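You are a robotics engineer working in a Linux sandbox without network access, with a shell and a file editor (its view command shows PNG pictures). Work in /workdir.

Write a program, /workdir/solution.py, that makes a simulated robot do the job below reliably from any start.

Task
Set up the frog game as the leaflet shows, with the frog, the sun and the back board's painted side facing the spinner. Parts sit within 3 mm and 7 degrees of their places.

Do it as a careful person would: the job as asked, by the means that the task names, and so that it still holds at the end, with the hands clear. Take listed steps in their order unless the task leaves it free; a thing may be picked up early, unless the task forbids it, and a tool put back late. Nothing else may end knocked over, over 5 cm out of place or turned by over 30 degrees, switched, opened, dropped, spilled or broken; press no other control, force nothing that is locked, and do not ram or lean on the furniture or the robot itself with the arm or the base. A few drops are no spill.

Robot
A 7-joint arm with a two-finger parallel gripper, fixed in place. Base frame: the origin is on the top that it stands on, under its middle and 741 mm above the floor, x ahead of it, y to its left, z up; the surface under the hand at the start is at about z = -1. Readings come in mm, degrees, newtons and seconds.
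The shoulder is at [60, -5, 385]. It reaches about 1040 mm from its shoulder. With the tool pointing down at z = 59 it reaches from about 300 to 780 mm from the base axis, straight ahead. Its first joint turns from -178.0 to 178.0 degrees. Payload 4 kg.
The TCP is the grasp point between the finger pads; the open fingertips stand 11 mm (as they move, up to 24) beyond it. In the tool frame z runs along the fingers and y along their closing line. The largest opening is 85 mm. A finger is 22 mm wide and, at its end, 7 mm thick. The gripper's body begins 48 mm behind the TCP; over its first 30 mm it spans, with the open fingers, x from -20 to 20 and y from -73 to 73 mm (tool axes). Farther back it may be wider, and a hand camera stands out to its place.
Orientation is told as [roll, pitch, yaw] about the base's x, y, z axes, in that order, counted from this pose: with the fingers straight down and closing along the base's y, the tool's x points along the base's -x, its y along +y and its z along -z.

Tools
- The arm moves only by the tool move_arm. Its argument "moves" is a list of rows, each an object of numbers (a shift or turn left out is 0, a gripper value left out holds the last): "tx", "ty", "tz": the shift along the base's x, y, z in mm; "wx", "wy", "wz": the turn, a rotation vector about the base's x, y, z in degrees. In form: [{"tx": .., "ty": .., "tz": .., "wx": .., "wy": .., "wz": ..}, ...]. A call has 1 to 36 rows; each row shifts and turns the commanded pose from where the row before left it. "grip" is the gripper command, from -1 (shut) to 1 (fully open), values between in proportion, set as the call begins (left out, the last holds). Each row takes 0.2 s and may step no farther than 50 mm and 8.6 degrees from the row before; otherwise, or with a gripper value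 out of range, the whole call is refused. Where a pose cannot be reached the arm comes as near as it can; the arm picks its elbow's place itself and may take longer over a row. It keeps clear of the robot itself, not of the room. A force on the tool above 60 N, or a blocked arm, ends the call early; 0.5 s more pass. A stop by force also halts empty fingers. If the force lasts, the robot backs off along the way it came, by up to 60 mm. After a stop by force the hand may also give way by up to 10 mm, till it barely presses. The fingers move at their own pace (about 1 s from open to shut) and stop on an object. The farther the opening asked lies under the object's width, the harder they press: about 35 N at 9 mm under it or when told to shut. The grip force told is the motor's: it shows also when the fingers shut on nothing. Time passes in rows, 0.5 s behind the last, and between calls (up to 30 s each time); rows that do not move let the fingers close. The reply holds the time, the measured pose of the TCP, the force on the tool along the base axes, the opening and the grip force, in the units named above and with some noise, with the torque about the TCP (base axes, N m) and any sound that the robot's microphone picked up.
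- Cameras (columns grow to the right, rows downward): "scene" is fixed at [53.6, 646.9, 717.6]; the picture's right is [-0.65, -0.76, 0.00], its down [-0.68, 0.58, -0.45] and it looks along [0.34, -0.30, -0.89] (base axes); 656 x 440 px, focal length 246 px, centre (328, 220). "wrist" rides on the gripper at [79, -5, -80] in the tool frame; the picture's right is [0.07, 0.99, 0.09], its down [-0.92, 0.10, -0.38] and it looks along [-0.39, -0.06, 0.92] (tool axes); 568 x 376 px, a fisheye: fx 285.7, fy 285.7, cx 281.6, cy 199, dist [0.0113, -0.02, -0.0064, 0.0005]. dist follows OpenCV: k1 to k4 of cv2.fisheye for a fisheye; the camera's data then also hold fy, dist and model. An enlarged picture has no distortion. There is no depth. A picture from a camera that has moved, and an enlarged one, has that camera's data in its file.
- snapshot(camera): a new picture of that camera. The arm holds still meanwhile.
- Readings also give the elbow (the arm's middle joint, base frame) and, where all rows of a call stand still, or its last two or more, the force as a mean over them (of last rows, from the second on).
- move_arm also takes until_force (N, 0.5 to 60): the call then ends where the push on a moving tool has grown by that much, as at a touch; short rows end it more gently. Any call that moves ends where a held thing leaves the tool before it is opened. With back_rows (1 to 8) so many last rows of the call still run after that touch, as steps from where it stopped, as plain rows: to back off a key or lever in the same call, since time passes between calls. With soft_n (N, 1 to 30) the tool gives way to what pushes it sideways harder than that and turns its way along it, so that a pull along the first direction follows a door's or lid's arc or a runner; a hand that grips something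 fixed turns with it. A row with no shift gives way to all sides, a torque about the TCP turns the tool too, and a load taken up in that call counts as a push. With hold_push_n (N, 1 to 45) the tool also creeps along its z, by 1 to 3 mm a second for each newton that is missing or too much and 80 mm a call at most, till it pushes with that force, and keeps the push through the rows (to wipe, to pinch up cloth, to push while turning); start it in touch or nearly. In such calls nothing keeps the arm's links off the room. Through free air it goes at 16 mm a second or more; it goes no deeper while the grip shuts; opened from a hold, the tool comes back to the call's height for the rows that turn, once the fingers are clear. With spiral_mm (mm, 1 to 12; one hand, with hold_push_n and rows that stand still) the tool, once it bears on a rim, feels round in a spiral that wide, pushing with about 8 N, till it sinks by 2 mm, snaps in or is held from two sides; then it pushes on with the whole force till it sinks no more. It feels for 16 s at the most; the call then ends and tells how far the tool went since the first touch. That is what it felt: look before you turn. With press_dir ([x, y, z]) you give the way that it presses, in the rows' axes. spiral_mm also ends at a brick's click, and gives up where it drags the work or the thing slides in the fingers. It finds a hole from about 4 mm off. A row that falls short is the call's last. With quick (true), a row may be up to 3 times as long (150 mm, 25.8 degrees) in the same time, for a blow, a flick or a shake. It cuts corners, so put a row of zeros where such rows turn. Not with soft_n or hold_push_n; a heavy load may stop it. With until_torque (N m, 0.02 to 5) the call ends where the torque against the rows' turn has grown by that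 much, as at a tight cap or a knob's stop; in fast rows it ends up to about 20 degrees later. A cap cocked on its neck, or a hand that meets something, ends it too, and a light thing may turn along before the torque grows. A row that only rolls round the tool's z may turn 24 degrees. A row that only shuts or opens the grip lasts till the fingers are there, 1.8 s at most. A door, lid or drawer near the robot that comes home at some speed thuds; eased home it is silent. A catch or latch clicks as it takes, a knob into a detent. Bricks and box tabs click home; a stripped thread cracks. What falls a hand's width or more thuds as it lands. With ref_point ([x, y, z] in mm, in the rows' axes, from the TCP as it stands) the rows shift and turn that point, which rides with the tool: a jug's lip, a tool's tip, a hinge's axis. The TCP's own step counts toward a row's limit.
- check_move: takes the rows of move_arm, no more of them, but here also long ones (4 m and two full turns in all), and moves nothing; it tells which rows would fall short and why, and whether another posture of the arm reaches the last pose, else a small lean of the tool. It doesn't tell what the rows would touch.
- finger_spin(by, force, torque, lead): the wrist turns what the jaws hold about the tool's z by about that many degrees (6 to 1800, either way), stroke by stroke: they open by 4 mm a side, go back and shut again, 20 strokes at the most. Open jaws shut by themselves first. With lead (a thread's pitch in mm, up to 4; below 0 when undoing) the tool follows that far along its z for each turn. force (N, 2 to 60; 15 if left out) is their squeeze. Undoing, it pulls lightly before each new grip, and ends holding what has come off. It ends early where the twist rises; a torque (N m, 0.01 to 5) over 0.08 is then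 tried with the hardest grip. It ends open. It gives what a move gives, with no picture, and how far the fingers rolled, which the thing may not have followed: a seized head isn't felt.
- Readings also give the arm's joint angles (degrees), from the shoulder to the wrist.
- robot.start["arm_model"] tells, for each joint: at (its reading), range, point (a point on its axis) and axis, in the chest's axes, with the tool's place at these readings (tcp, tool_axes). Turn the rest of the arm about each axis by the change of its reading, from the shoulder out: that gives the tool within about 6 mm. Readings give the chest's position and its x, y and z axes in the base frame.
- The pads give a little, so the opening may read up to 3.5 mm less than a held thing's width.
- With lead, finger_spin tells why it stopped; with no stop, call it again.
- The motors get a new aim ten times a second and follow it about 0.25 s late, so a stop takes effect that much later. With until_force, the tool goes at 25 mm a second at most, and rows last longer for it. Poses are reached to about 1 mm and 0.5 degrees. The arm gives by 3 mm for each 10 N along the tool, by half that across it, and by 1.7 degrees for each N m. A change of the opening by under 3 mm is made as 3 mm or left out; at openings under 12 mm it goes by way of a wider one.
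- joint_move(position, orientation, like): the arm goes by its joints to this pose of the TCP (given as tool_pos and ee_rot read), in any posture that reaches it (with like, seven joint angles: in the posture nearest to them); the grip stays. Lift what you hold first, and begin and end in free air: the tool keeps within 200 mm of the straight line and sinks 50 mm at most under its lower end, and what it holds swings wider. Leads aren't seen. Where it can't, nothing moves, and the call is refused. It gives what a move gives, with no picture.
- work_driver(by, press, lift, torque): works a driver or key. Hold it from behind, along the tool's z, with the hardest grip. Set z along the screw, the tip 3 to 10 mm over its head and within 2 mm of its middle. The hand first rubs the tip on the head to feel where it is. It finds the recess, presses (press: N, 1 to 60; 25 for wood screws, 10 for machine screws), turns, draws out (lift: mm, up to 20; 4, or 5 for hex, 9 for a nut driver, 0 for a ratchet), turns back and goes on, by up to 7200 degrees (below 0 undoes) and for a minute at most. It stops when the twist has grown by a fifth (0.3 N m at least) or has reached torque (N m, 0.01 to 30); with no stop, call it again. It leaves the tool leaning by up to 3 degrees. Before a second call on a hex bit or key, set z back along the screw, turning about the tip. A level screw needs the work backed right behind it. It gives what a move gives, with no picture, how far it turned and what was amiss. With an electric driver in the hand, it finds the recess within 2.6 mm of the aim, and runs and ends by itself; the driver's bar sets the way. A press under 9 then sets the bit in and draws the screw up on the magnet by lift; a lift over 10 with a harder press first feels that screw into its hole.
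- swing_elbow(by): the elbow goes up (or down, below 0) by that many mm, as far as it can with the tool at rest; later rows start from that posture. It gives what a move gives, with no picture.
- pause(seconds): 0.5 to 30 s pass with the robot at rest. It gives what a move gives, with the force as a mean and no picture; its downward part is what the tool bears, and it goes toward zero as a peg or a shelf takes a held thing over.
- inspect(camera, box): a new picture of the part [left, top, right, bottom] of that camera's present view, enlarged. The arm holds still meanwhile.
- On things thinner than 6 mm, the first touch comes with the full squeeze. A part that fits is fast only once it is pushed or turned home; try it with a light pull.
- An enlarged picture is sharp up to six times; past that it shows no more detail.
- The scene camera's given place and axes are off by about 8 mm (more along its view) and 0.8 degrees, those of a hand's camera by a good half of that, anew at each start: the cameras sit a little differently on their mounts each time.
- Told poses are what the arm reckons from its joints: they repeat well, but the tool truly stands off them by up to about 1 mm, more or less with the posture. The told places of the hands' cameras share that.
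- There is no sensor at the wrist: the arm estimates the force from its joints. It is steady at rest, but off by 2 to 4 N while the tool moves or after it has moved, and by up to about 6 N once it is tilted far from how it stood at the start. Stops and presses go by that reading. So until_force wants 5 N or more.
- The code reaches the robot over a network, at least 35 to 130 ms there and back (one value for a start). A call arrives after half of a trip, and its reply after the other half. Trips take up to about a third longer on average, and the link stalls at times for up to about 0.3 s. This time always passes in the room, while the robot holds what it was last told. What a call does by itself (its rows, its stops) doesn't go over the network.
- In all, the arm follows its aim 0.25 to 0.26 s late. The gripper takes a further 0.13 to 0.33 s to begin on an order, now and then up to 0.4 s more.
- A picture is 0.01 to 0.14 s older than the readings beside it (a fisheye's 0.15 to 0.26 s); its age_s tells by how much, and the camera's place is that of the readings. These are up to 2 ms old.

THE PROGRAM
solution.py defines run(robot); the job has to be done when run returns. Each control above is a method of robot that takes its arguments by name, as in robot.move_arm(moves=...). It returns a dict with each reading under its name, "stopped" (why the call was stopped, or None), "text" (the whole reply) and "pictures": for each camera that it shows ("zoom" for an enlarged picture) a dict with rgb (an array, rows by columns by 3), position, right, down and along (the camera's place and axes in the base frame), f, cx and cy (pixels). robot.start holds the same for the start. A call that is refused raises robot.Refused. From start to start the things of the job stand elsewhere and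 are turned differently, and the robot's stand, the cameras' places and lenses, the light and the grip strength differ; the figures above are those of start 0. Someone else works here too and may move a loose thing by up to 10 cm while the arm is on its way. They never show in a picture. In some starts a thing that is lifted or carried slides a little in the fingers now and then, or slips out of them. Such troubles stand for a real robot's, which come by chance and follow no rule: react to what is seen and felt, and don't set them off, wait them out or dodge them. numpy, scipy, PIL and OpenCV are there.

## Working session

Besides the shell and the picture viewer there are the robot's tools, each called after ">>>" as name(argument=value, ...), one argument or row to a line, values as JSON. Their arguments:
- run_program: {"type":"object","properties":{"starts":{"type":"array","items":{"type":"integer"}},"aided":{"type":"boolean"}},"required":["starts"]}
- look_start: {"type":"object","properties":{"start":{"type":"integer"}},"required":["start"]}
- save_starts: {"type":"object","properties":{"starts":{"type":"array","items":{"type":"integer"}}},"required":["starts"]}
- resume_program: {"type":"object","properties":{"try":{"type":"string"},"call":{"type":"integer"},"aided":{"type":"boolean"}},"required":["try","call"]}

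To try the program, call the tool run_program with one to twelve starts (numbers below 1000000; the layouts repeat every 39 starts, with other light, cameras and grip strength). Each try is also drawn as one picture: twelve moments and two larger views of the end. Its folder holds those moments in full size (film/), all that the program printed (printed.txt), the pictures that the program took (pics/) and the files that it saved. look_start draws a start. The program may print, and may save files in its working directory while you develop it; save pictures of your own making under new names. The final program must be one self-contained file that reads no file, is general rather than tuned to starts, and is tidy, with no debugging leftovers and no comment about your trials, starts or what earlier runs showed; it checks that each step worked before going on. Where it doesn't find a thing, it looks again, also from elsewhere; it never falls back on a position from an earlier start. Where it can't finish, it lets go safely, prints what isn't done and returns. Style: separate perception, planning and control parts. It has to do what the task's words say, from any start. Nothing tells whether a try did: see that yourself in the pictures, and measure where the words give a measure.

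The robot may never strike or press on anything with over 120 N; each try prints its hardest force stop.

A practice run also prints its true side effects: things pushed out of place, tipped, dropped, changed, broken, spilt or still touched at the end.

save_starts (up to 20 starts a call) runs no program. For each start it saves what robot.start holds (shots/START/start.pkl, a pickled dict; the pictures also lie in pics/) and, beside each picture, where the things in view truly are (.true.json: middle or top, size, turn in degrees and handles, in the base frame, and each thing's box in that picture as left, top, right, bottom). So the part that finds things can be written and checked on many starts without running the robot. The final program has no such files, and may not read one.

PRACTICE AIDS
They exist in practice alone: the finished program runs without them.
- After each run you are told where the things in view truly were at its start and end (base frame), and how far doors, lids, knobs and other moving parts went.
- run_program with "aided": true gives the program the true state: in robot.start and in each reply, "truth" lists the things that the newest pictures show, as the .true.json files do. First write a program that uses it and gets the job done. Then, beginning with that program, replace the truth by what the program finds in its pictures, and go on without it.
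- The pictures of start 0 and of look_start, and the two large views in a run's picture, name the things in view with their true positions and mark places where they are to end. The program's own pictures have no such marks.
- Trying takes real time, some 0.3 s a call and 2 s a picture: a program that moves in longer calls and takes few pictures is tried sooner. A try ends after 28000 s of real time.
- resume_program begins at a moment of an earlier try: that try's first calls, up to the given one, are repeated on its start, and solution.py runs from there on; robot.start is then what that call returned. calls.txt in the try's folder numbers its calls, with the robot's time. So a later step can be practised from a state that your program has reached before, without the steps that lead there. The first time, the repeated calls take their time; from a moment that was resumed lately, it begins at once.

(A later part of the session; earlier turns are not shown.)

View /workdir/dev/sheet0.png

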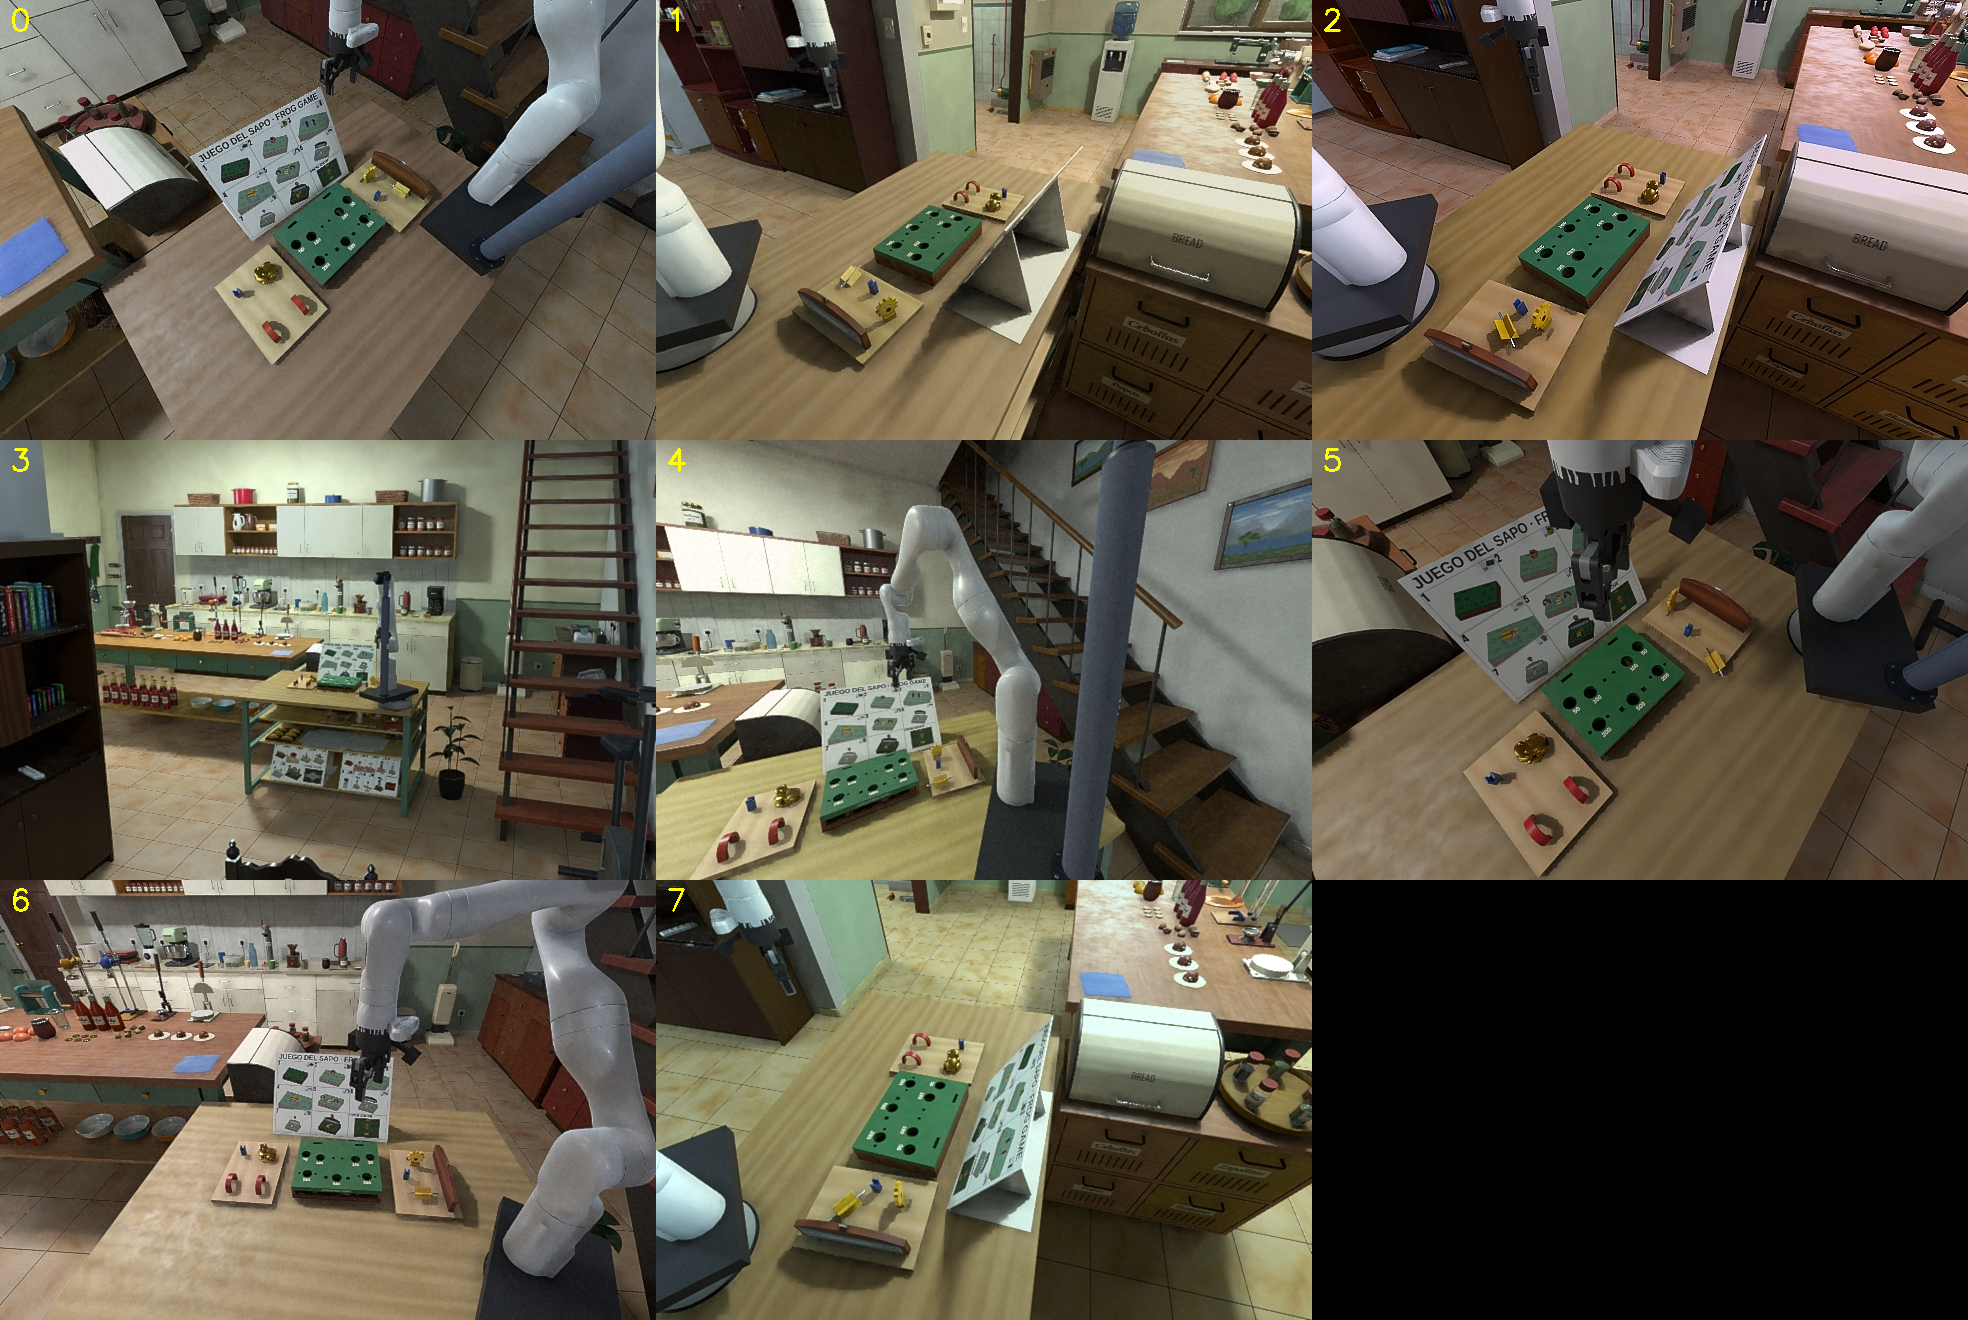

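```bash
cd /workdir && cat > solution.py <<'E'
import numpy as np
def run(robot):
    print(robot.start.get('truth'))
    r=robot.inspect(camera='scene',box=[190,85,350,245])
    print({k:(v if k!='rgb' else v.shape) for k,v in r['pictures']['zoom'].items()}, r['text'])
    robot.inspect(camera='scene',box=[270,180,390,292])
    robot.inspect(camera='scene',box=[340,145,440,240])
    robot.inspect(camera='scene',box=[215,245,335,365])
E
python3 - <<'E'
import json,numpy as np
for s in range(40):
    t={}
    for c in ('scene','wrist'):
        for th in json.load(open(f'/workdir/shots/{s}/pics/000_{c}.true.json'))['things']:
            t[(th['name'],tuple(th['centre']))]=th
    dk=[v for k,v in t.items() if k[0]=='frog game deck']
    if not dk: print(s,'nodeck',list(t)); continue
    dk=dk[0]; a=np.radians(dk['yaw']); R=np.array([[np.cos(a),np.sin(a)],[-np.sin(a),np.cos(a)]]); sc=dk['size'][0]/260
    out=f"{s} deck {dk['centre']} yaw {dk['yaw']} s={sc:.3f} z0={dk['foot_top_z'][0]}|"
    for k,v in t.items():
        if v is dk: continue
        p=R@(np.array(v['centre'][:2])-dk['centre'][:2])
        out+=f" {k[0].split()[-1] if 'board' not in k[0] else k[0].split()[-2]+'B'}({p[0]:.0f},{p[1]:.0f},{(v['yaw']-dk['yaw']+180)%360-180:.0f}°,r{np.hypot(*v['centre'][:2]):.0f}{' TILT' if v['tilt'] else ''})"
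    print(out)
E
```

```text
0 deck [294.0, 418.0, 28.0] yaw -87.0 s=1.062 z0=-1.0| post(-312,41,79°,r798) post(202,-20,-79°,r357) spinner(280,-59,-86°,r284) bridge(-308,-97,-91°,r742) bridge(-212,-98,89°,r652) frog(-221,36,-91°,r716) backB(320,-18,90°,r309) face(244,50,167°,r398) leaflet(25,240,-4°,r672) spinnerB(256,-18,0°,r331)
1 deck [535.0, 43.0, 24.0] yaw -141.0 s=0.931 z0=-2.0| post(-329,68,-178°,r856) post(209,-10,-178°,r375) spinner(203,-88,-166°,r322) bridge(-320,-54,-88°,r803) bridge(-236,-50,-88°,r725) frog(-249,66,-88°,r784) backB(311,-18,85°,r314) face(247,71,161°,r423)
2 deck [458.0, -11.0, 18.0] yaw -142.0 s=0.981 z0=-9.0| post(-334,24,-85°,r757) post(206,-6,-176°,r321) spinner(250,4,-111°,r312) bridge(-315,-103,-85°,r695) bridge(-227,-93,96°,r614) frog(-251,28,-84°,r684) backB(312,15,101°,r309) face(202,54,-170°,r377) frogB(-279,-29,6°,r685)
3 deck [551.0, -13.0, 26.0] yaw -150.0 s=1.073 z0=-3.0| post(203,-2,-7°,r391) spinner(243,-86,-152°,r303) bridge(-308,-87,-90°,r804) bridge(-212,-87,90°,r711) frog(-223,48,-90°,r770) backB(321,-5,88°,r319) face(227,83,178°,r443) spinnerB(256,-4,-2°,r355) leaflet(-24,264,3°,r741)
4 deck [510.0, -37.0, 21.0] yaw -139.0 s=0.954 z0=-5.0| post(-298,73,176°,r790) post(209,-24,-98°,r370) spinner(190,-107,177°,r308) bridge(-302,-50,-94°,r733) bridge(-216,-57,86°,r653) frog(-217,63,-94°,r717) backB(313,-40,82°,r326) face(221,25,-175°,r412) leaflet(71,235,-3°,r663) spinnerB(257,-32,-8°,r346)
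5 deck [507.0, 267.0, 23.0] yaw -123.0 s=0.938 z0=-3.0| post(-284,16,92°,r838) post(227,-17,-86°,r379) spinner(205,-116,66°,r337) bridge(-273,-106,-87°,r793) bridge(-189,-102,93°,r711) frog(-203,15,-87°,r762) backB(331,-10,94°,r318) face(264,71,-167°,r423) leaflet(30,232,2°,r695) frogB(-234,-38,3°,r773) spinnerB(274,-14,4°,r349)
6 deck [551.0, -32.0, 25.0] yaw -150.0 s=0.981 z0=-2.0| post(-314,52,97°,r853) post(208,-15,83°,r383) spinner(246,-78,-178°,r312) bridge(-311,-75,-91°,r805) bridge(-223,-77,89°,r721) frog(-231,46,-91°,r775) backB(317,-18,89°,r320) face(245,41,-7°,r406) spinnerB(258,-16,-1°,r351) leaflet(-33,261,-3°,r750)
7 deck [525.0, 54.0, 24.0] yaw -136.0 s=1.058 z0=-5.0| post(-321,29,-172°,r817) post(206,-13,-86°,r377) spinner(262,-56,153°,r311) bridge(-311,-108,-88°,r759) bridge(-216,-104,92°,r669) frog(-231,27,-88°,r736) backB(322,-4,94°,r336) face(218,53,-162°,r427)
8 deck [542.0, 73.0, 27.0] yaw -135.0 s=1.081 z0=-2.0| post(-314,55,93°,r843) post(206,-11,13°,r393) spinner(245,-88,-168°,r308) bridge(-308,-85,-90°,r783) bridge(-211,-86,90°,r692) frog(-222,49,-90°,r759) backB(325,-11,90°,r339) face(228,76,-180°,r457) spinnerB(260,-11,0°,r365)
9 deck [472.0, 133.0, 18.0] yaw -127.0 s=0.981 z0=-9.0| post(-287,37,-9°,r755) post(250,-26,99°,r305) spinner(290,-93,3°,r227) bridge(-278,-91,-89°,r700) bridge(-190,-88,91°,r617) frog(-204,34,-89°,r680) backB(356,-12,97°,r287) face(271,69,-156°,r385) leaflet(-5,233,4°,r661) spinnerB(298,-20,7°,r292)
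10 deck [547.0, 207.0, 23.0] yaw -123.0 s=0.938 z0=-3.0| post(-276,52,176°,r847) post(245,-33,-100°,r386) spinner(230,-120,71°,r331) bridge(-279,-69,85°,r800) bridge(-195,-76,86°,r720) frog(-196,42,-89°,r772) backB(347,-51,80°,r320) face(286,27,175°,r417) leaflet(111,224,-3°,r675)
11 deck [596.0, 42.0, 19.0] yaw -150.0 s=0.935 z0=-6.0| post(-360,-13,164°,r931) post(216,-21,-175°,r401) spinner(241,-73,163°,r351) bridge(-271,-121,-86°,r820) bridge(-187,-115,94°,r739) frog(-205,2,-86°,r787) backB(316,3,104°,r345) face(232,45,-176°,r433) leaflet(-21,236,3°,r748) spinnerB(262,-10,14°,r373) frogB(-233,-52,4°,r798)
12 deck [429.0, 161.0, 28.0] yaw -124.0 s=1.012 z0=0.0| post(-310,52,-180°,r754) post(213,-7,169°,r304) spinner(273,-87,67°,r205) bridge(-306,-79,-90°,r705) bridge(-215,-80,90°,r617) frog(-224,46,-90°,r674) backB(325,-8,90°,r262) face(233,52,-174°,r347) leaflet(33,245,-1°,r614) spinnerB(264,-7,0°,r281)
13 deck [500.0, 209.0, 19.0] yaw -122.0 s=0.927 z0=-7.0| post(-327,72,-4°,r860) post(184,-45,-18°,r372) spinner(149,-98,70°,r364) bridge(-345,-48,-104°,r831) bridge(-263,-64,79°,r748) frog(-251,52,-98°,r783) backB(285,-53,86°,r304) face(220,52,-168°,r428) leaflet(-22,243,-6°,r725) spinnerB(230,-49,-4°,r339)
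14 deck [479.0, 179.0, 26.0] yaw -121.0 s=1.019 z0=-2.0| post(-321,68,6°,r818) post(193,1,172°,r381) spinner(251,-15,71°,r338) bridge(-312,-63,-88°,r757) bridge(-220,-61,92°,r671) frog(-234,66,-88°,r742) backB(305,6,92°,r338) face(219,58,15°,r418) leaflet(82,256,1°,r656) spinnerB(244,3,2°,r357)
15 deck [540.0, 147.0, 19.0] yaw -125.0 s=0.996 z0=-9.0| post(-300,61,174°,r842) post(218,1,-99°,r417) spinner(260,-17,-113°,r381) bridge(-309,-68,-96°,r793) bridge(-220,-78,84°,r708) frog(-216,47,-101°,r763) backB(325,-15,81°,r359) face(256,62,172°,r455) frogB(-257,-4,-6°,r773) leaflet(103,253,-2°,r693) spinnerB(267,-6,-9°,r388)
16 deck [505.0, -32.0, 21.0] yaw -146.0 s=1.062 z0=-8.0| post(-315,54,178°,r802) post(212,-20,93°,r345) spinner(218,-113,26°,r268) bridge(-314,-84,-92°,r749) bridge(-218,-87,88°,r657) frog(-224,46,-92°,r718) backB(329,-25,87°,r292) face(237,64,177°,r407) leaflet(61,253,-3°,r657) spinnerB(265,-22,-3°,r317) frogB(-263,-11,-2°,r728)
17 deck [363.0, 400.0, 20.0] yaw -93.0 s=1.058 z0=-9.0| post(-306,47,178°,r822) post(215,-17,74°,r383) spinner(227,-105,87°,r304) bridge(-305,-90,-92°,r766) bridge(-210,-93,88°,r676) frog(-216,39,-92°,r740) backB(329,-37,80°,r318) face(237,44,168°,r427) leaflet(83,244,-1°,r674) spinnerB(267,-26,-10°,r350) frogB(-255,-18,-2°,r747)
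18 deck [460.0, 44.0, 18.0] yaw -137.0 s=0.996 z0=-9.0| post(-317,46,-178°,r758) post(224,1,155°,r316) spinner(277,-44,42°,r254) bridge(-309,-84,-88°,r704) bridge(-219,-81,92°,r619) frog(-232,43,-88°,r681) backB(330,-22,77°,r262) face(286,74,-177°,r364) leaflet(-24,250,-2°,r660) spinnerB(273,-10,-13°,r288)
19 deck [481.0, 48.0, 20.0] yaw -122.0 s=1.012 z0=-8.0| post(-306,79,172°,r758) post(200,-69,-101°,r328) spinner(219,-157,-174°,r238) bridge(-320,-52,-98°,r698) bridge(-230,-66,82°,r614) frog(-222,62,-98°,r682) backB(311,-79,84°,r304) face(211,-3,-168°,r389) frogB(-265,11,-8°,r685)
20 deck [499.0, -21.0, 18.0] yaw -144.0 s=0.996 z0=-10.0| post(-341,63,-178°,r822) post(207,-9,94°,r353) spinner(223,-68,-137°,r295) bridge(-332,-65,-88°,r764) bridge(-242,-63,92°,r680) frog(-256,61,-88°,r746) backB(316,-4,93°,r316) face(224,56,176°,r403) leaflet(29,248,-3°,r665) spinnerB(257,-6,3°,r333) frogB(-289,5,2°,r750)
21 deck [363.0, 388.0, 22.0] yaw -104.0 s=1.077 z0=-8.0| post(-313,54,10°,r838) post(203,2,-91°,r369) spinner(252,-41,-113°,r303) bridge(-308,-86,-90°,r792) bridge(-212,-86,90°,r698) frog(-222,49,88°,r752) backB(320,1,89°,r296) face(219,76,-20°,r415) leaflet(23,258,4°,r679) spinnerB(256,2,-1°,r333)
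22 deck [558.0, 97.0, 26.0] yaw -142.0 s=0.973 z0=0.0| post(-314,3,-175°,r857) post(197,-1,16°,r403) spinner(244,-69,-164°,r323) bridge(-296,-123,-85°,r809) bridge(-210,-114,95°,r725) frog(-230,6,-85°,r779) backB(303,13,98°,r342) face(229,76,-174°,r437) spinnerB(246,6,8°,r373) leaflet(-9,238,10°,r717)
23 deck [492.0, 156.0, 24.0] yaw -120.0 s=0.950 z0=-2.0| post(-289,64,2°,r787) post(247,-25,-101°,r350) spinner(266,-82,-161°,r290) bridge(-290,-60,-93°,r730) bridge(-204,-64,87°,r651) frog(-209,55,-93°,r714) backB(350,-35,85°,r315) face(272,63,-172°,r426)
24 deck [554.0, 110.0, 21.0] yaw -127.0 s=0.985 z0=-6.0| post(-309,68,172°,r855) post(208,-26,-92°,r410) spinner(245,-117,36°,r313) bridge(-323,-60,-98°,r809) bridge(-236,-73,82°,r724) frog(-227,50,-98°,r776) backB(314,-45,80°,r348) face(232,21,170°,r440) frogB(-270,2,-8°,r788)
25 deck [486.0, 17.0, 26.0] yaw -141.0 s=1.062 z0=-3.0| post(-313,54,-180°,r782) post(217,-16,-91°,r325) spinner(229,-115,160°,r239) bridge(-308,-84,-90°,r726) bridge(-211,-85,90°,r635) frog(-222,48,89°,r699) backB(334,-18,89°,r280) face(242,42,-176°,r365) leaflet(9,250,-3°,r663) spinnerB(271,-17,-1°,r300)
26 deck [464.0, 150.0, 22.0] yaw -125.0 s=1.023 z0=-6.0| post(-315,59,5°,r787) post(205,-21,-88°,r329) spinner(196,-111,-54°,r265) bridge(-312,-74,-90°,r734) bridge(-219,-75,89°,r646) frog(-228,53,-96°,r708) backB(318,-17,92°,r286) face(241,44,-7°,r369) leaflet(-2,252,-3°,r671) frogB(-264,-3,-1°,r715) spinnerB(257,-19,2°,r305)
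27 deck [442.0, 155.0, 21.0] yaw -122.0 s=1.038 z0=-7.0| post(-313,51,-180°,r760) post(201,-4,-83°,r332) spinner(260,-20,88°,r292) bridge(-307,-84,-90°,r704) bridge(-213,-84,90°,r615) frog(-225,46,-90°,r680) backB(315,-2,91°,r296) face(218,64,-163°,r386) frogB(-260,-12,0°,r686) leaflet(9,264,-1°,r661)
28 deck [340.0, 410.0, 19.0] yaw -94.0 s=1.046 z0=-10.0| post(-321,54,-83°,r837) post(202,-9,94°,r380) spinner(202,-87,-155°,r321) bridge(-314,-83,-90°,r781) bridge(-220,-83,90°,r691) frog(-231,49,-90°,r755) backB(318,-14,87°,r318) face(240,89,-168°,r443) leaflet(-11,272,-1°,r732) spinnerB(254,-11,-3°,r348) frogB(-267,-9,0°,r762)
29 deck [453.0, 27.0, 25.0] yaw -133.0 s=1.000 z0=-2.0| post(-331,77,176°,r766) post(194,-49,-97°,r296) spinner(212,-116,165°,r228) bridge(-334,-53,-94°,r712) bridge(-244,-58,86°,r627) frog(-246,67,-94°,r689) backB(303,-62,83°,r252) face(245,35,-171°,r357) frogB(-285,15,-4°,r695) leaflet(6,242,-9°,r642)
30 deck [480.0, -75.0, 20.0] yaw -142.0 s=1.012 z0=-8.0| post(-321,77,-96°,r782) post(206,-52,-87°,r328) spinner(270,-151,121°,r213) bridge(-328,-54,-95°,r725) bridge(-237,-63,85°,r639) frog(-235,64,-95°,r705) backB(317,-46,93°,r309) face(212,8,-174°,r382) leaflet(12,239,-4°,r675) frogB(-276,12,-5°,r710)
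31 deck [484.0, 65.0, 22.0] yaw -129.0 s=0.938 z0=-3.0| post(-324,-21,12°,r749) post(209,-18,-176°,r350) spinner(265,-16,80°,r332) bridge(-308,-141,-85°,r691) bridge(-224,-134,95°,r613) frog(-244,-18,-85°,r678) backB(311,-6,96°,r332) face(241,66,-180°,r418) frogB(-272,-72,5°,r680) leaflet(-54,225,3°,r694)
32 deck [493.0, 63.0, 19.0] yaw -126.0 s=1.038 z0=-9.0| post(-316,64,175°,r782) post(208,-22,167°,r365) spinner(257,-84,-84°,r290) bridge(-323,-71,-95°,r724) bridge(-229,-80,85°,r636) frog(-228,50,-95°,r703) backB(322,-32,85°,r331) face(231,71,173°,r447) leaflet(26,256,-4°,r694) spinnerB(260,-26,-5°,r345) frogB(-270,-3,-5°,r708)
33 deck [478.0, 140.0, 21.0] yaw -114.0 s=1.015 z0=-7.0| post(-310,90,-107°,r788) post(200,-66,-94°,r336) spinner(260,-72,89°,r314) bridge(-330,-42,-101°,r735) bridge(-241,-59,79°,r648) frog(-226,68,-101°,r708) backB(312,-74,86°,r306) face(223,-14,175°,r379) frogB(-273,20,-11°,r717) leaflet(36,239,-5°,r682)
34 deck [537.0, 74.0, 23.0] yaw -134.0 s=0.946 z0=-3.0| post(-321,70,86°,r849) post(183,-31,78°,r390) spinner(164,-113,-103°,r344) bridge(-316,-53,-90°,r794) bridge(-230,-53,-90°,r714) frog(-239,65,-90°,r776) backB(287,-35,88°,r331) face(223,21,175°,r410)
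35 deck [508.0, 8.0, 19.0] yaw -141.0 s=0.996 z0=-8.0| post(-302,44,179°,r787) post(201,-46,-9°,r333) spinner(252,-111,168°,r250) bridge(-300,-86,-91°,r736) bridge(-210,-87,89°,r650) frog(-217,37,-91°,r710) backB(310,-38,94°,r290) face(208,12,-175°,r378) frogB(-253,-17,-1°,r717)
36 deck [539.0, 98.0, 26.0] yaw -132.0 s=1.046 z0=-3.0| post(-305,47,170°,r831) post(209,-19,-89°,r388) spinner(234,-104,119°,r305) bridge(-301,-89,-90°,r774) bridge(-206,-90,90°,r685) frog(-216,41,-90°,r750) backB(323,-17,91°,r337) face(240,52,168°,r433) leaflet(-9,255,1°,r737) spinnerB(261,-18,1°,r361)
37 deck [511.0, -23.0, 21.0] yaw -143.0 s=1.004 z0=-7.0| post(-341,62,-170°,r832) post(204,-13,179°,r366) spinner(178,-91,-79°,r319) bridge(-330,-68,-87°,r769) bridge(-241,-64,93°,r687) frog(-256,61,-87°,r756) backB(314,-24,85°,r313) face(214,49,-178°,r416) leaflet(-30,263,-3°,r726) spinnerB(254,-17,-5°,r339)
38 deck [468.0, 168.0, 25.0] yaw -123.0 s=0.923 z0=-1.0| post(-325,64,169°,r808) post(223,-52,-93°,r303) spinner(225,-126,163°,r245) bridge(-327,-56,-93°,r763) bridge(-243,-60,87°,r683) frog(-247,55,-93°,r735) backB(325,-57,87°,r254) face(238,32,-180°,r368) frogB(-282,6,-3°,r744) leaflet(-7,254,-5°,r686)
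39 deck [294.0, 418.0, 28.0] yaw -87.0 s=1.062 z0=-1.0| post(-312,41,79°,r798) post(202,-20,-79°,r357) spinner(280,-59,-86°,r284) bridge(-308,-97,-91°,r742) bridge(-212,-98,89°,r652) frog(-221,36,-91°,r716) backB(320,-18,90°,r309) face(244,50,167°,r398) frogB(-260,-22,-1°,r724) leaflet(25,240,-4°,r672) spinnerB(256,-18,0°,r331)
```

>>> run_program(
  starts=[0],
  aided=true,
)

```text
start 0: the program ran to its end; ended at 0 s after 4 calls; force stops 0; side effects: none; picture: runs/004_start0/film.png
truly, at the start (base frame, mm): frog game deck middle [294.0, 418.0, 28.0], turned -87.0 degrees; spinner post middle [319.0, 732.0, 29.0], turned -8.0 degrees; spinner post middle [285.0, 215.0, 29.0], turned -166.0 degrees; spinner middle [250.0, 135.0, 31.0], turned -173.0 degrees; bridge middle [181.0, 720.0, 30.0], turned -178.0 degrees; bridge middle [185.0, 625.0, 30.0], turned 2.0 degrees; brass frog middle [318.0, 641.0, 34.0], turned -178.0 degrees; painted back board middle [293.0, 98.0, 56.0], turned 3.0 degrees; sun face middle [357.0, 177.0, 50.0], turned 80.0 degrees; frog game leaflet middle [535.0, 406.0, 131.0], turned -91.0 degrees; spinner board middle [289.0, 161.0, 14.0], turned -87.0 degrees
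truly, at the end (base frame, mm): frog game deck middle [294.0, 418.0, 28.0], turned -87.0 degrees; spinner post middle [319.0, 732.0, 29.0], turned -8.0 degrees; spinner post middle [285.0, 215.0, 29.0], turned -166.0 degrees; spinner middle [250.0, 135.0, 31.0], turned -173.0 degrees; bridge middle [181.0, 720.0, 30.0], turned -178.0 degrees; bridge middle [185.0, 625.0, 30.0], turned 2.0 degrees; brass frog middle [318.0, 641.0, 34.0], turned -178.0 degrees; painted back board middle [293.0, 98.0, 56.0], turned 3.0 degrees; sun face middle [357.0, 177.0, 50.0], turned 80.0 degrees; frog game leaflet middle [535.0, 406.0, 131.0], turned -91.0 degrees; spinner board middle [289.0, 161.0, 14.0], turned -87.0 degrees
[{'name': 'frog game deck', 'centre': [294.0, 418.0, 28.0], 'size': [276.0, 213.0, 58.0], 'yaw': -87.0, 'tilt': 0, 'foot_top_z': [-1.0, 57.0]}, {'name': 'spinner post', 'centre': [319.0, 732.0, 29.0], 'size': [15.0, 17.0, 54.0], 'yaw': -8.0, 'tilt': 0, 'foot_top_z': [2.0, 56.0]}, {'name': 'spinner post', 'centre': [285.0, 215.0, 29.0], 'size': [15.0, 17.0, 54.0], 'yaw': -166.0, 'tilt': 0, 'foot_top_z': [2.0, 56.0]}, {'name': 'spinner', 'centre': [250.0, 135.0, 31.0], 'size': [94.0, 29.0, 29.0], 'yaw': -173.0, 'tilt': 0, 'foot_top_z': [16.0, 45.0]}, {'name': 'bridge', 'centre': [181.0, 720.0, 30.0], 'size': [61.0, 17.0, 57.0], 'yaw': -178.0, 'tilt': 0, 'foot_top_z': [2.0, 59.0]}, {'name': 'bridge', 'centre': [185.0, 625.0, 30.0], 'size': [61.0, 17.0, 57.0], 'yaw': 2.0, 'tilt': 0, 'foot_top_z': [2.0, 59.0]}, {'name': 'brass frog', 'centre': [318.0, 641.0, 34.0], 'size': [55.0, 69.0, 65.0], 'yaw': -178.0, 'tilt': 0, 'foot_top_z': [2.0, 67.0]}, {'name': 'painted back board', 'centre': [293.0, 98.0, 56.0], 'size': [234.0, 15.0, 107.0], 'yaw': 3.0, 'tilt': 0, 'foot_top_z':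 [2.0, 109.0]}, {'name': 'sun face', 'centre': [357.0, 177.0, 50.0], 'size': [53.0, 15.0, 69.0], 'yaw': 80.0, 'tilt': 0, 'foot_top_z': [16.0, 84.0]}, {'name': 'frog game leaflet', 'centre': [535.0, 406.0, 131.0], 'size': [420.0, 193.0, 265.0], 'yaw': -91.0, 'tilt': 0, 'foot_top_z': [-1.0, 264.0]}, {'name': 'spinner board', 'centre': [289.0, 161.0, 14.0], 'size': [191.0, 266.0, 31.0], 'yaw': -87.0, 'tilt': 0, 'foot_top_z': [-1.0, 30.0]}]
{'position': array([ 53.6, 646.9, 717.6]), 'right': array([-0.6515, -0.7586,  0.    ]), 'down': array([-0.6764,  0.5809, -0.4529]), 'along': array([ 0.3436, -0.2951, -0.8916]), 'f': 677.2, 'cx': 487.5, 'cy': 371.2, 'age_s': 0.038, 'rgb': (440, 656, 3)} 2.75 times; it has an f, cx and cy of its own
```

```bash
cd /workdir && ls -R runs/004_start0; cat runs/004_start0/calls.txt; python3 - <<'E'
import cv2,glob,numpy as np
fs=sorted(glob.glob('runs/004_start0/pics/*zoom*.png'))
ims=[cv2.imread(f) for f in fs]
print([i.shape for i in ims])
cv2.imwrite('dev/v.png',cv2.resize(np.vstack([np.hstack(ims[:2]),np.hstack(ims[2:])]),None,fx=1.4,fy=1.4,interpolation=cv2.INTER_CUBIC))
E
```

```text
runs/004_start0:
calls.txt
film
film.png
pics
printed.txt
solution.py

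runs/004_start0/film:
00_0s.png
01_0s.png
02_0s.png
03_0s.png
04_0s.png
05_0s.png
06_0s.png
07_0s.png
08_0s.png
09_0s.png
10_0s.png
11_0s.png

runs/004_start0/pics:
000_scene.json
000_scene.png
000_wrist.json
000_wrist.png
001_zoom.json
001_zoom.png
002_zoom.json
002_zoom.png
003_zoom.json
003_zoom.png
004_zoom.json
004_zoom.png
1 0.0 s inspect
2 0.1 s inspect
3 0.2 s inspect
4 0.2 s inspect
[(440, 656, 3), (440, 656, 3), (440, 656, 3), (440, 656, 3)]
```

View /workdir/dev/v.png

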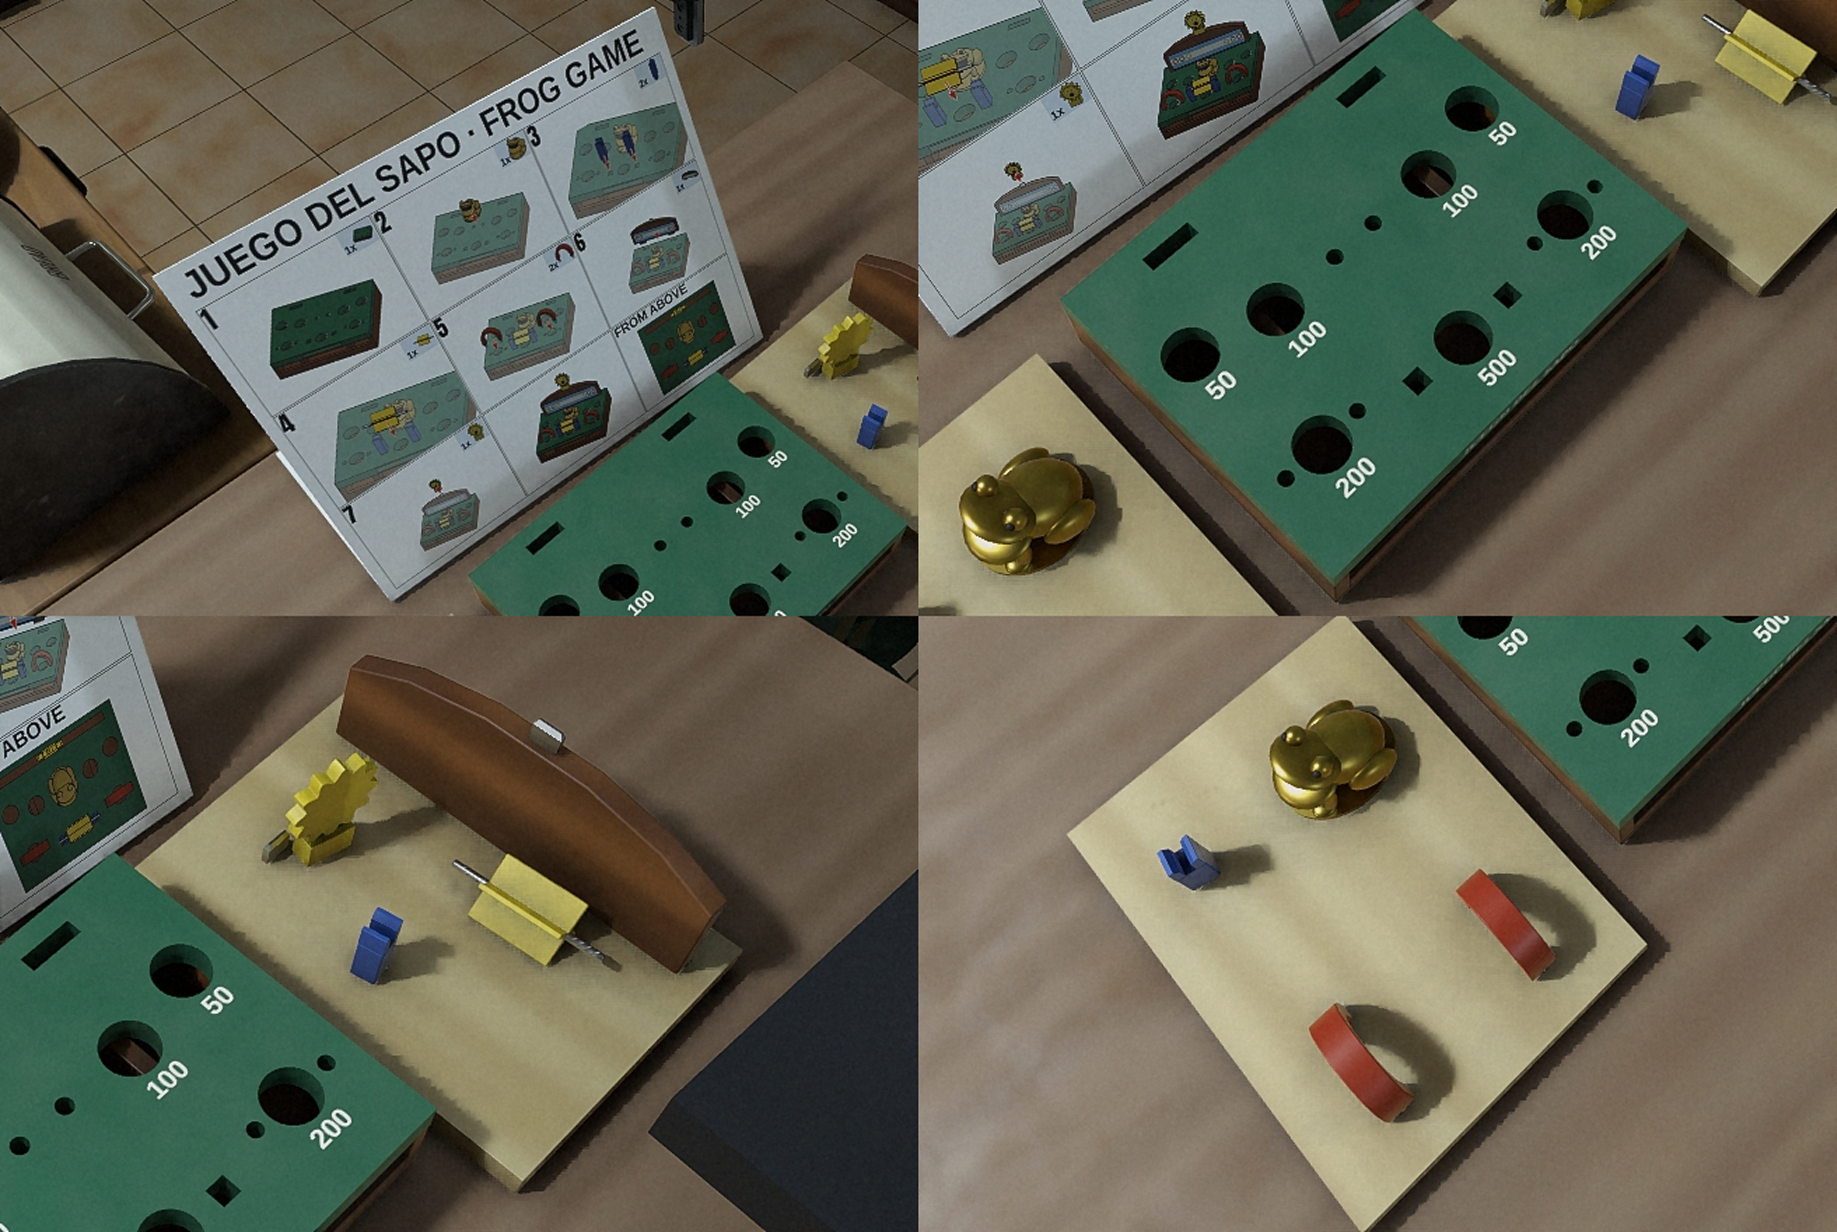

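View /workdir/runs/004_start0/film.png

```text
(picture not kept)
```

```bash
cd /workdir && cat > dev/lib0.py <<'E'
import numpy as np, cv2, pickle
from scipy.spatial.transform import Rotation as Rot
DOWN=np.diag([-1.,1.,-1.])
def Rz(a): return Rot.from_euler('z',a,degrees=True).as_matrix()
def Rax(ax,a): return Rot.from_rotvec(np.array(ax,float)*np.radians(a)).as_matrix()
class Arm:
    def __init__(s,robot):
        s.r=robot; s.last=robot.start; s.p=np.array(robot.start['tool_pos']); s.R=s.rot(robot.start)
    def rot(s,r): return Rot.from_euler('xyz',r['ee_rot'],degrees=True).as_matrix()@DOWN
    def rows(s,p,R,step=40,turn=8):
        d=np.array(p,float)-s.p; w=Rot.from_matrix(R@s.R.T).as_rotvec(degrees=True)
        n=int(max(1,np.ceil(np.linalg.norm(d)/step),np.ceil(np.linalg.norm(w)/turn)))
        return [dict(zip(('tx','ty','tz','wx','wy','wz'),map(float,np.r_[d,w]/n)))]*n
    def go(s,p,R=None,step=40,still=1,**kw):
        R=s.R if R is None else R
        rows=s.rows(p,R,step)+[{'tx':0}]*still
        for i in range(0,len(rows),36):
            s.last=s.r.move_arm(moves=rows[i:i+36],**kw)
        s.p=np.array(p,float); s.R=R
        L=s.last
        if L['stopped']: s.p=np.array(L['tool_pos'])
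        print('go',np.round(p,1),'->',L['tool_pos'],L['ee_rot'],'F',L['ft_force'],'gap',L['finger_gap'],L['grasp_force'],'J',L['joint angles'],L['stopped'],list(L['pictures']),L['time'])
        return L
E
cat dev/lib0.py > solution.py; cat >> solution.py <<'E'
def proj(c,P):
    d=np.array(P,float)-c['position']; x,y,z=d@c['right'],d@c['down'],d@c['along']
    if 'dist' in c:
        r=np.hypot(x,y); t=np.arctan2(r,z); k=c['dist']; td=t*(1+k[0]*t**2+k[1]*t**4+k[2]*t**6+k[3]*t**8)
        return c['cx']+c['f']*td*x/r, c['cy']+c['f']*td*y/r
    return c['cx']+c['f']*x/z, c['cy']+c['f']*y/z
def zoom(robot,c,P,z):
    u,v=proj(c,P); w,h=284/z,188/z
    r=robot.inspect(camera='wrist',box=[u-w,v-h,u+w,v+h])
    print([u-w,v-h,u+w,v+h],{k:(v if k!='rgb' else v.shape) for k,v in r['pictures']['zoom'].items()}, r['text'], list(r))
def run(robot):
    a=Arm(robot)
    a.go([536,156,360])
    L=a.go([330,410,330],Rax([0,1,0],-30)@DOWN)
    print(L['text']); print(list(L))
    c=robot.snapshot(camera='wrist')['pictures']['wrist']
    print({k:(v if k!='rgb' else v.shape) for k,v in c.items()})
    for P in ([500,406,135],):
        zoom(robot,c,P,1.4)
    for z,x in ((195,530),(120,490),(45,455)):
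        for y in (540,406,272):
            zoom(robot,c,[x,y,z],4.2)
E
```

```text
(no output)
```

>>> run_program(
  starts=[0],
  aided=true,
)

```text
start 0: the program ran to its end; ended at 5 s after 13 calls; force stops 0; side effects: none; picture: runs/005_start0/film.png
truly, at the start (base frame, mm): frog game deck middle [294.0, 418.0, 28.0], turned -87.0 degrees; spinner post middle [319.0, 732.0, 29.0], turned -8.0 degrees; spinner post middle [285.0, 215.0, 29.0], turned -166.0 degrees; spinner middle [250.0, 135.0, 31.0], turned -173.0 degrees; bridge middle [181.0, 720.0, 30.0], turned -178.0 degrees; bridge middle [185.0, 625.0, 30.0], turned 2.0 degrees; brass frog middle [318.0, 641.0, 34.0], turned -178.0 degrees; painted back board middle [293.0, 98.0, 56.0], turned 3.0 degrees; sun face middle [357.0, 177.0, 50.0], turned 80.0 degrees; frog game leaflet middle [535.0, 406.0, 131.0], turned -91.0 degrees; spinner board middle [289.0, 161.0, 14.0], turned -87.0 degrees
truly, at the end (base frame, mm): frog game deck middle [294.0, 418.0, 28.0], turned -87.0 degrees; spinner post middle [319.0, 732.0, 29.0], turned -8.0 degrees; spinner post middle [285.0, 215.0, 29.0], turned -166.0 degrees; spinner middle [250.0, 135.0, 31.0], turned -173.0 degrees; bridge middle [181.0, 720.0, 30.0], turned -178.0 degrees; bridge middle [185.0, 625.0, 30.0], turned 2.0 degrees; brass frog middle [318.0, 641.0, 34.0], turned -178.0 degrees; painted back board middle [293.0, 98.0, 56.0], turned 3.0 degrees; sun face middle [357.0, 177.0, 50.0], turned 80.0 degrees; frog game leaflet middle [535.0, 406.0, 131.0], turned -91.0 degrees; spinner board middle [289.0, 161.0, 14.0], turned -87.0 degrees; frog board middle [258.0, 676.0, 7.0], turned -88.0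 degrees
oat64(367.8933315857447), np.float64(222.89500761170757)] {'position': array([220.2, 404.9, 360.4]), 'right': array([-0.0161,  0.9936, -0.1116]), 'down': array([0.6053, 0.0986, 0.7898]), 'along': array([ 0.7958, -0.0548, -0.603 ]), 'f': 1153.1, 'cx': 202.4, 'cy': 372.7, 'age_s': 0.177, 'rgb': (568, 568, 3)} 4.04 times; it has an f, cx and cy of its own ['stopped', 'text', '4.04 times; it has an f, cx and cy of its own', 'truth', 'pictures']
[np.float64(131.3024725057183), np.float64(124.36004101520956), np.float64(266.54056774381354), np.float64(213.88385053901908)] {'position': array([220.2, 404.9, 360.4]), 'right': array([-0.0161,  0.9936, -0.1116]), 'down': array([0.6053, 0.0985, 0.7898]), 'along': array([ 0.7958, -0.0548, -0.603 ]), 'f': 1047.3, 'cx': 623.5, 'cy': 408.4, 'age_s': 0.203, 'rgb': (568, 568, 3)} 3.67 times; it has an f, cx and cy of its own ['stopped', 'text', '3.67 times; it has an f, cx and cy of its own', 'truth', 'pictures']
[np.float64(332.45709320475385), np.float64(87.36716822911285), np.float64(467.69518844284903), np.float64(176.89097775292237)] {'position': array([220.2, 404.9, 360.4]), 'right': array([-0.0161,  0.9936, -0.1115]), 'down': array([0.6053, 0.0985, 0.7899]), 'along': array([ 0.7959, -0.0548, -0.603 ]), 'f': 893.5, 'cx': -161.5, 'cy': 537.5, 'age_s': 0.173, 'rgb': (568, 568, 3)} 3.13 times; it has an f, cx and cy of its own ['stopped', 'text', '3.13 times; it has an f, cx and cy of its own', 'truth', 'pictures']
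[np.float64(237.9851544074609), np.float64(75.48849675023195), np.float64(373.22324964555617), np.float64(165.01230627404146)] {'position': array([220.2, 404.9, 360.5]), 'right': array([-0.0161,  0.9936, -0.1115]), 'down': array([0.6053, 0.0985, 0.7899]), 'along': array([ 0.7959, -0.0548, -0.603 ]), 'f': 1093.7, 'cx': 179.4, 'cy': 611.0, 'age_s': 0.176, 'rgb': (568, 568, 3)} 3.83 times; it has an f, cx and cy of its own ['stopped', 'text', '3.83 times; it has an f, cx and cy of its own', 'truth', 'pictures']
[np.float64(142.8748015821093), np.float64(69.40014246191157), np.float64(278.1128968202046), np.float64(158.9239519857211)] {'position': array([220.2, 404.9, 360.5]), 'right': array([-0.0161,  0.9936, -0.1115]), 'down': array([0.6053, 0.0985, 0.7899]), 'along': array([ 0.7959, -0.0548, -0.603 ]), 'f': 1015.0, 'cx': 580.4, 'cy': 626.6, 'age_s': 0.18, 'rgb': (568, 568, 3)} 3.55 times; it has an f, cx and cy of its own ['stopped', 'text', '3.55 times; it has an f, cx and cy of its own', 'truth', 'pictures']
```

```bash
cd /workdir && head -c 2500 runs/005_start0/printed.txt; ls runs/005_start0/pics | grep png; cat > dev/mont.py <<'E'
import cv2,sys,numpy as np,os
# usage: mont.py cols scale files...
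cols=int(sys.argv[1]); sc=float(sys.argv[2]); fs=sys.argv[3:]
ims=[cv2.imread(f) for f in fs]
if os.environ.get('FLIP'): ims=[i[::-1,::-1].copy() for i in ims]
H=max(i.shape[0] for i in ims); W=max(i.shape[1] for i in ims)
rows=(len(ims)+cols-1)//cols
o=np.zeros((rows*H,cols*W,3),np.uint8)
for k,(i,f) in enumerate(zip(ims,fs)):
    cv2.putText(i,os.path.basename(f)[:-4],(5,22),0,.7,(0,255,255),2)
    o[k//cols*H:k//cols*H+i.shape[0],k%cols*W:k%cols*W+i.shape[1]]=i
cv2.imwrite('/workdir/dev/v.png',cv2.resize(o,None,fx=sc,fy=sc,interpolation=cv2.INTER_AREA if sc<1 else cv2.INTER_CUBIC))
E
FLIP=1 python3 dev/mont.py 3 1 $(ls runs/005_start0/pics/*zoom.png | tail -9)
```

```text
go [536 156 360] -> [536.0, 156.0, 360.4] [0.0, -0.1, 0.0] F [-0.7, -1.8, 0.6] gap 85.2 0.0 J [-5.7, 34.1, -41.9, 76.7, 22.6, 77.5, 143.9] None [] 1.3
go [330 410 330] -> [329.8, 409.5, 330.4] [0.3, -29.9, -0.1] F [-0.4, -0.9, 0.5] gap 85.2 0.2 J [49.7, 27.1, -35.0, 100.0, 51.7, 63.5, 72.0] None [] 4.0
time: 4.0
tool_pos: [329.8, 409.5, 330.4]
ee_rot: [0.3, -29.9, -0.1]
ft_force: [-0.4, -0.9, 0.5]
torque: [0.09, -0.22, 0.19]
finger_gap: 85.2
grasp_force: 0.2
joint angles: [49.7, 27.1, -35.0, 100.0, 51.7, 63.5, 72.0]
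elbow: [187.0, 139.0, 761.0]
joints allow a turn about the tool's z of: [260.0, -110.0]
chest position: [-0.1, 0.0, 384.9]
chest axes: [[1.0, 0.0001, 0.0], [-0.0001, 1.0, 0.0], [0.0, 0.0, 1.0]]
['stopped', 'text', 'time', 'tool_pos', 'ee_rot', 'ft_force', 'torque', 'finger_gap', 'grasp_force', 'joint angles', 'elbow', "joints allow a turn about the tool's z of", 'chest position', 'chest axes', 'truth', 'pictures']
{'position': array([220.1, 405. , 360.2]), 'right': array([-0.0161,  0.9936, -0.1121]), 'down': array([0.6051, 0.0989, 0.79  ]), 'along': array([ 0.796 , -0.0551, -0.6027]), 'f': 285.7, 'cx': 281.6, 'cy': 199.0, 'fy': 285.7, 'dist': array([ 0.0113, -0.02  , -0.0064,  0.0005]), 'model': 'fisheye', 'age_s': 0.188, 'rgb': (376, 568, 3)}
[np.float64(96.039626955501), np.float64(57.995543233999), np.float64(501.7539126697867), np.float64(326.5669718054276)] {'position': array([220.1, 405. , 360.3]), 'right': array([-0.0161,  0.9936, -0.112 ]), 'down': array([0.6052, 0.0989, 0.7899]), 'along': array([ 0.7959, -0.055 , -0.6029]), 'f': 289.3, 'cx': 245.9, 'cy': 296.1, 'age_s': 0.191, 'rgb': (568, 568, 3)} 1.01 times; it has an f, cx and cy of its own ['stopped', 'text', '1.01 times; it has an f, cx and cy of its own', 'truth', 'pictures']
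[np.float64(330.1516901051033), np.float64(209.59452559469077), np.float64(465.38978534319847), np.float64(299.1183351185003)] {'position': array([220.2, 405. , 360.3]), 'right': array([-0.0161,  0.9936, -0.1119]), 'down': array([0.6053, 0.0988, 0.7898]), 'along': array([ 0.7959, -0.055 , -0.6029]), 'f': 917.7, 'cx': -157.9, 'cy': 69.0, 'age_s': 0.194, 'rgb': (568, 568, 3)} 3.21 times; it has an f, cx and cy of its own ['stopped', 'text', '3.21 times; it has an f, cx and cy of its own', 'truth', 'pictures']
[np.float64(225.85623167782055), np.float64(200.9369616176127), np.float64(361.09432691591576), np.float64(290.46077114142224)] {'position': array([220.2, 404.9, 360.3]), 'right': array([-0.0161,  0.9936,000_scene.png
000_wrist.png
003_wrist.png
004_zoom.png
005_zoom.png
006_zoom.png
007_zoom.png
008_zoom.png
009_zoom.png
010_zoom.png
011_zoom.png
012_zoom.png
013_zoom.png
```

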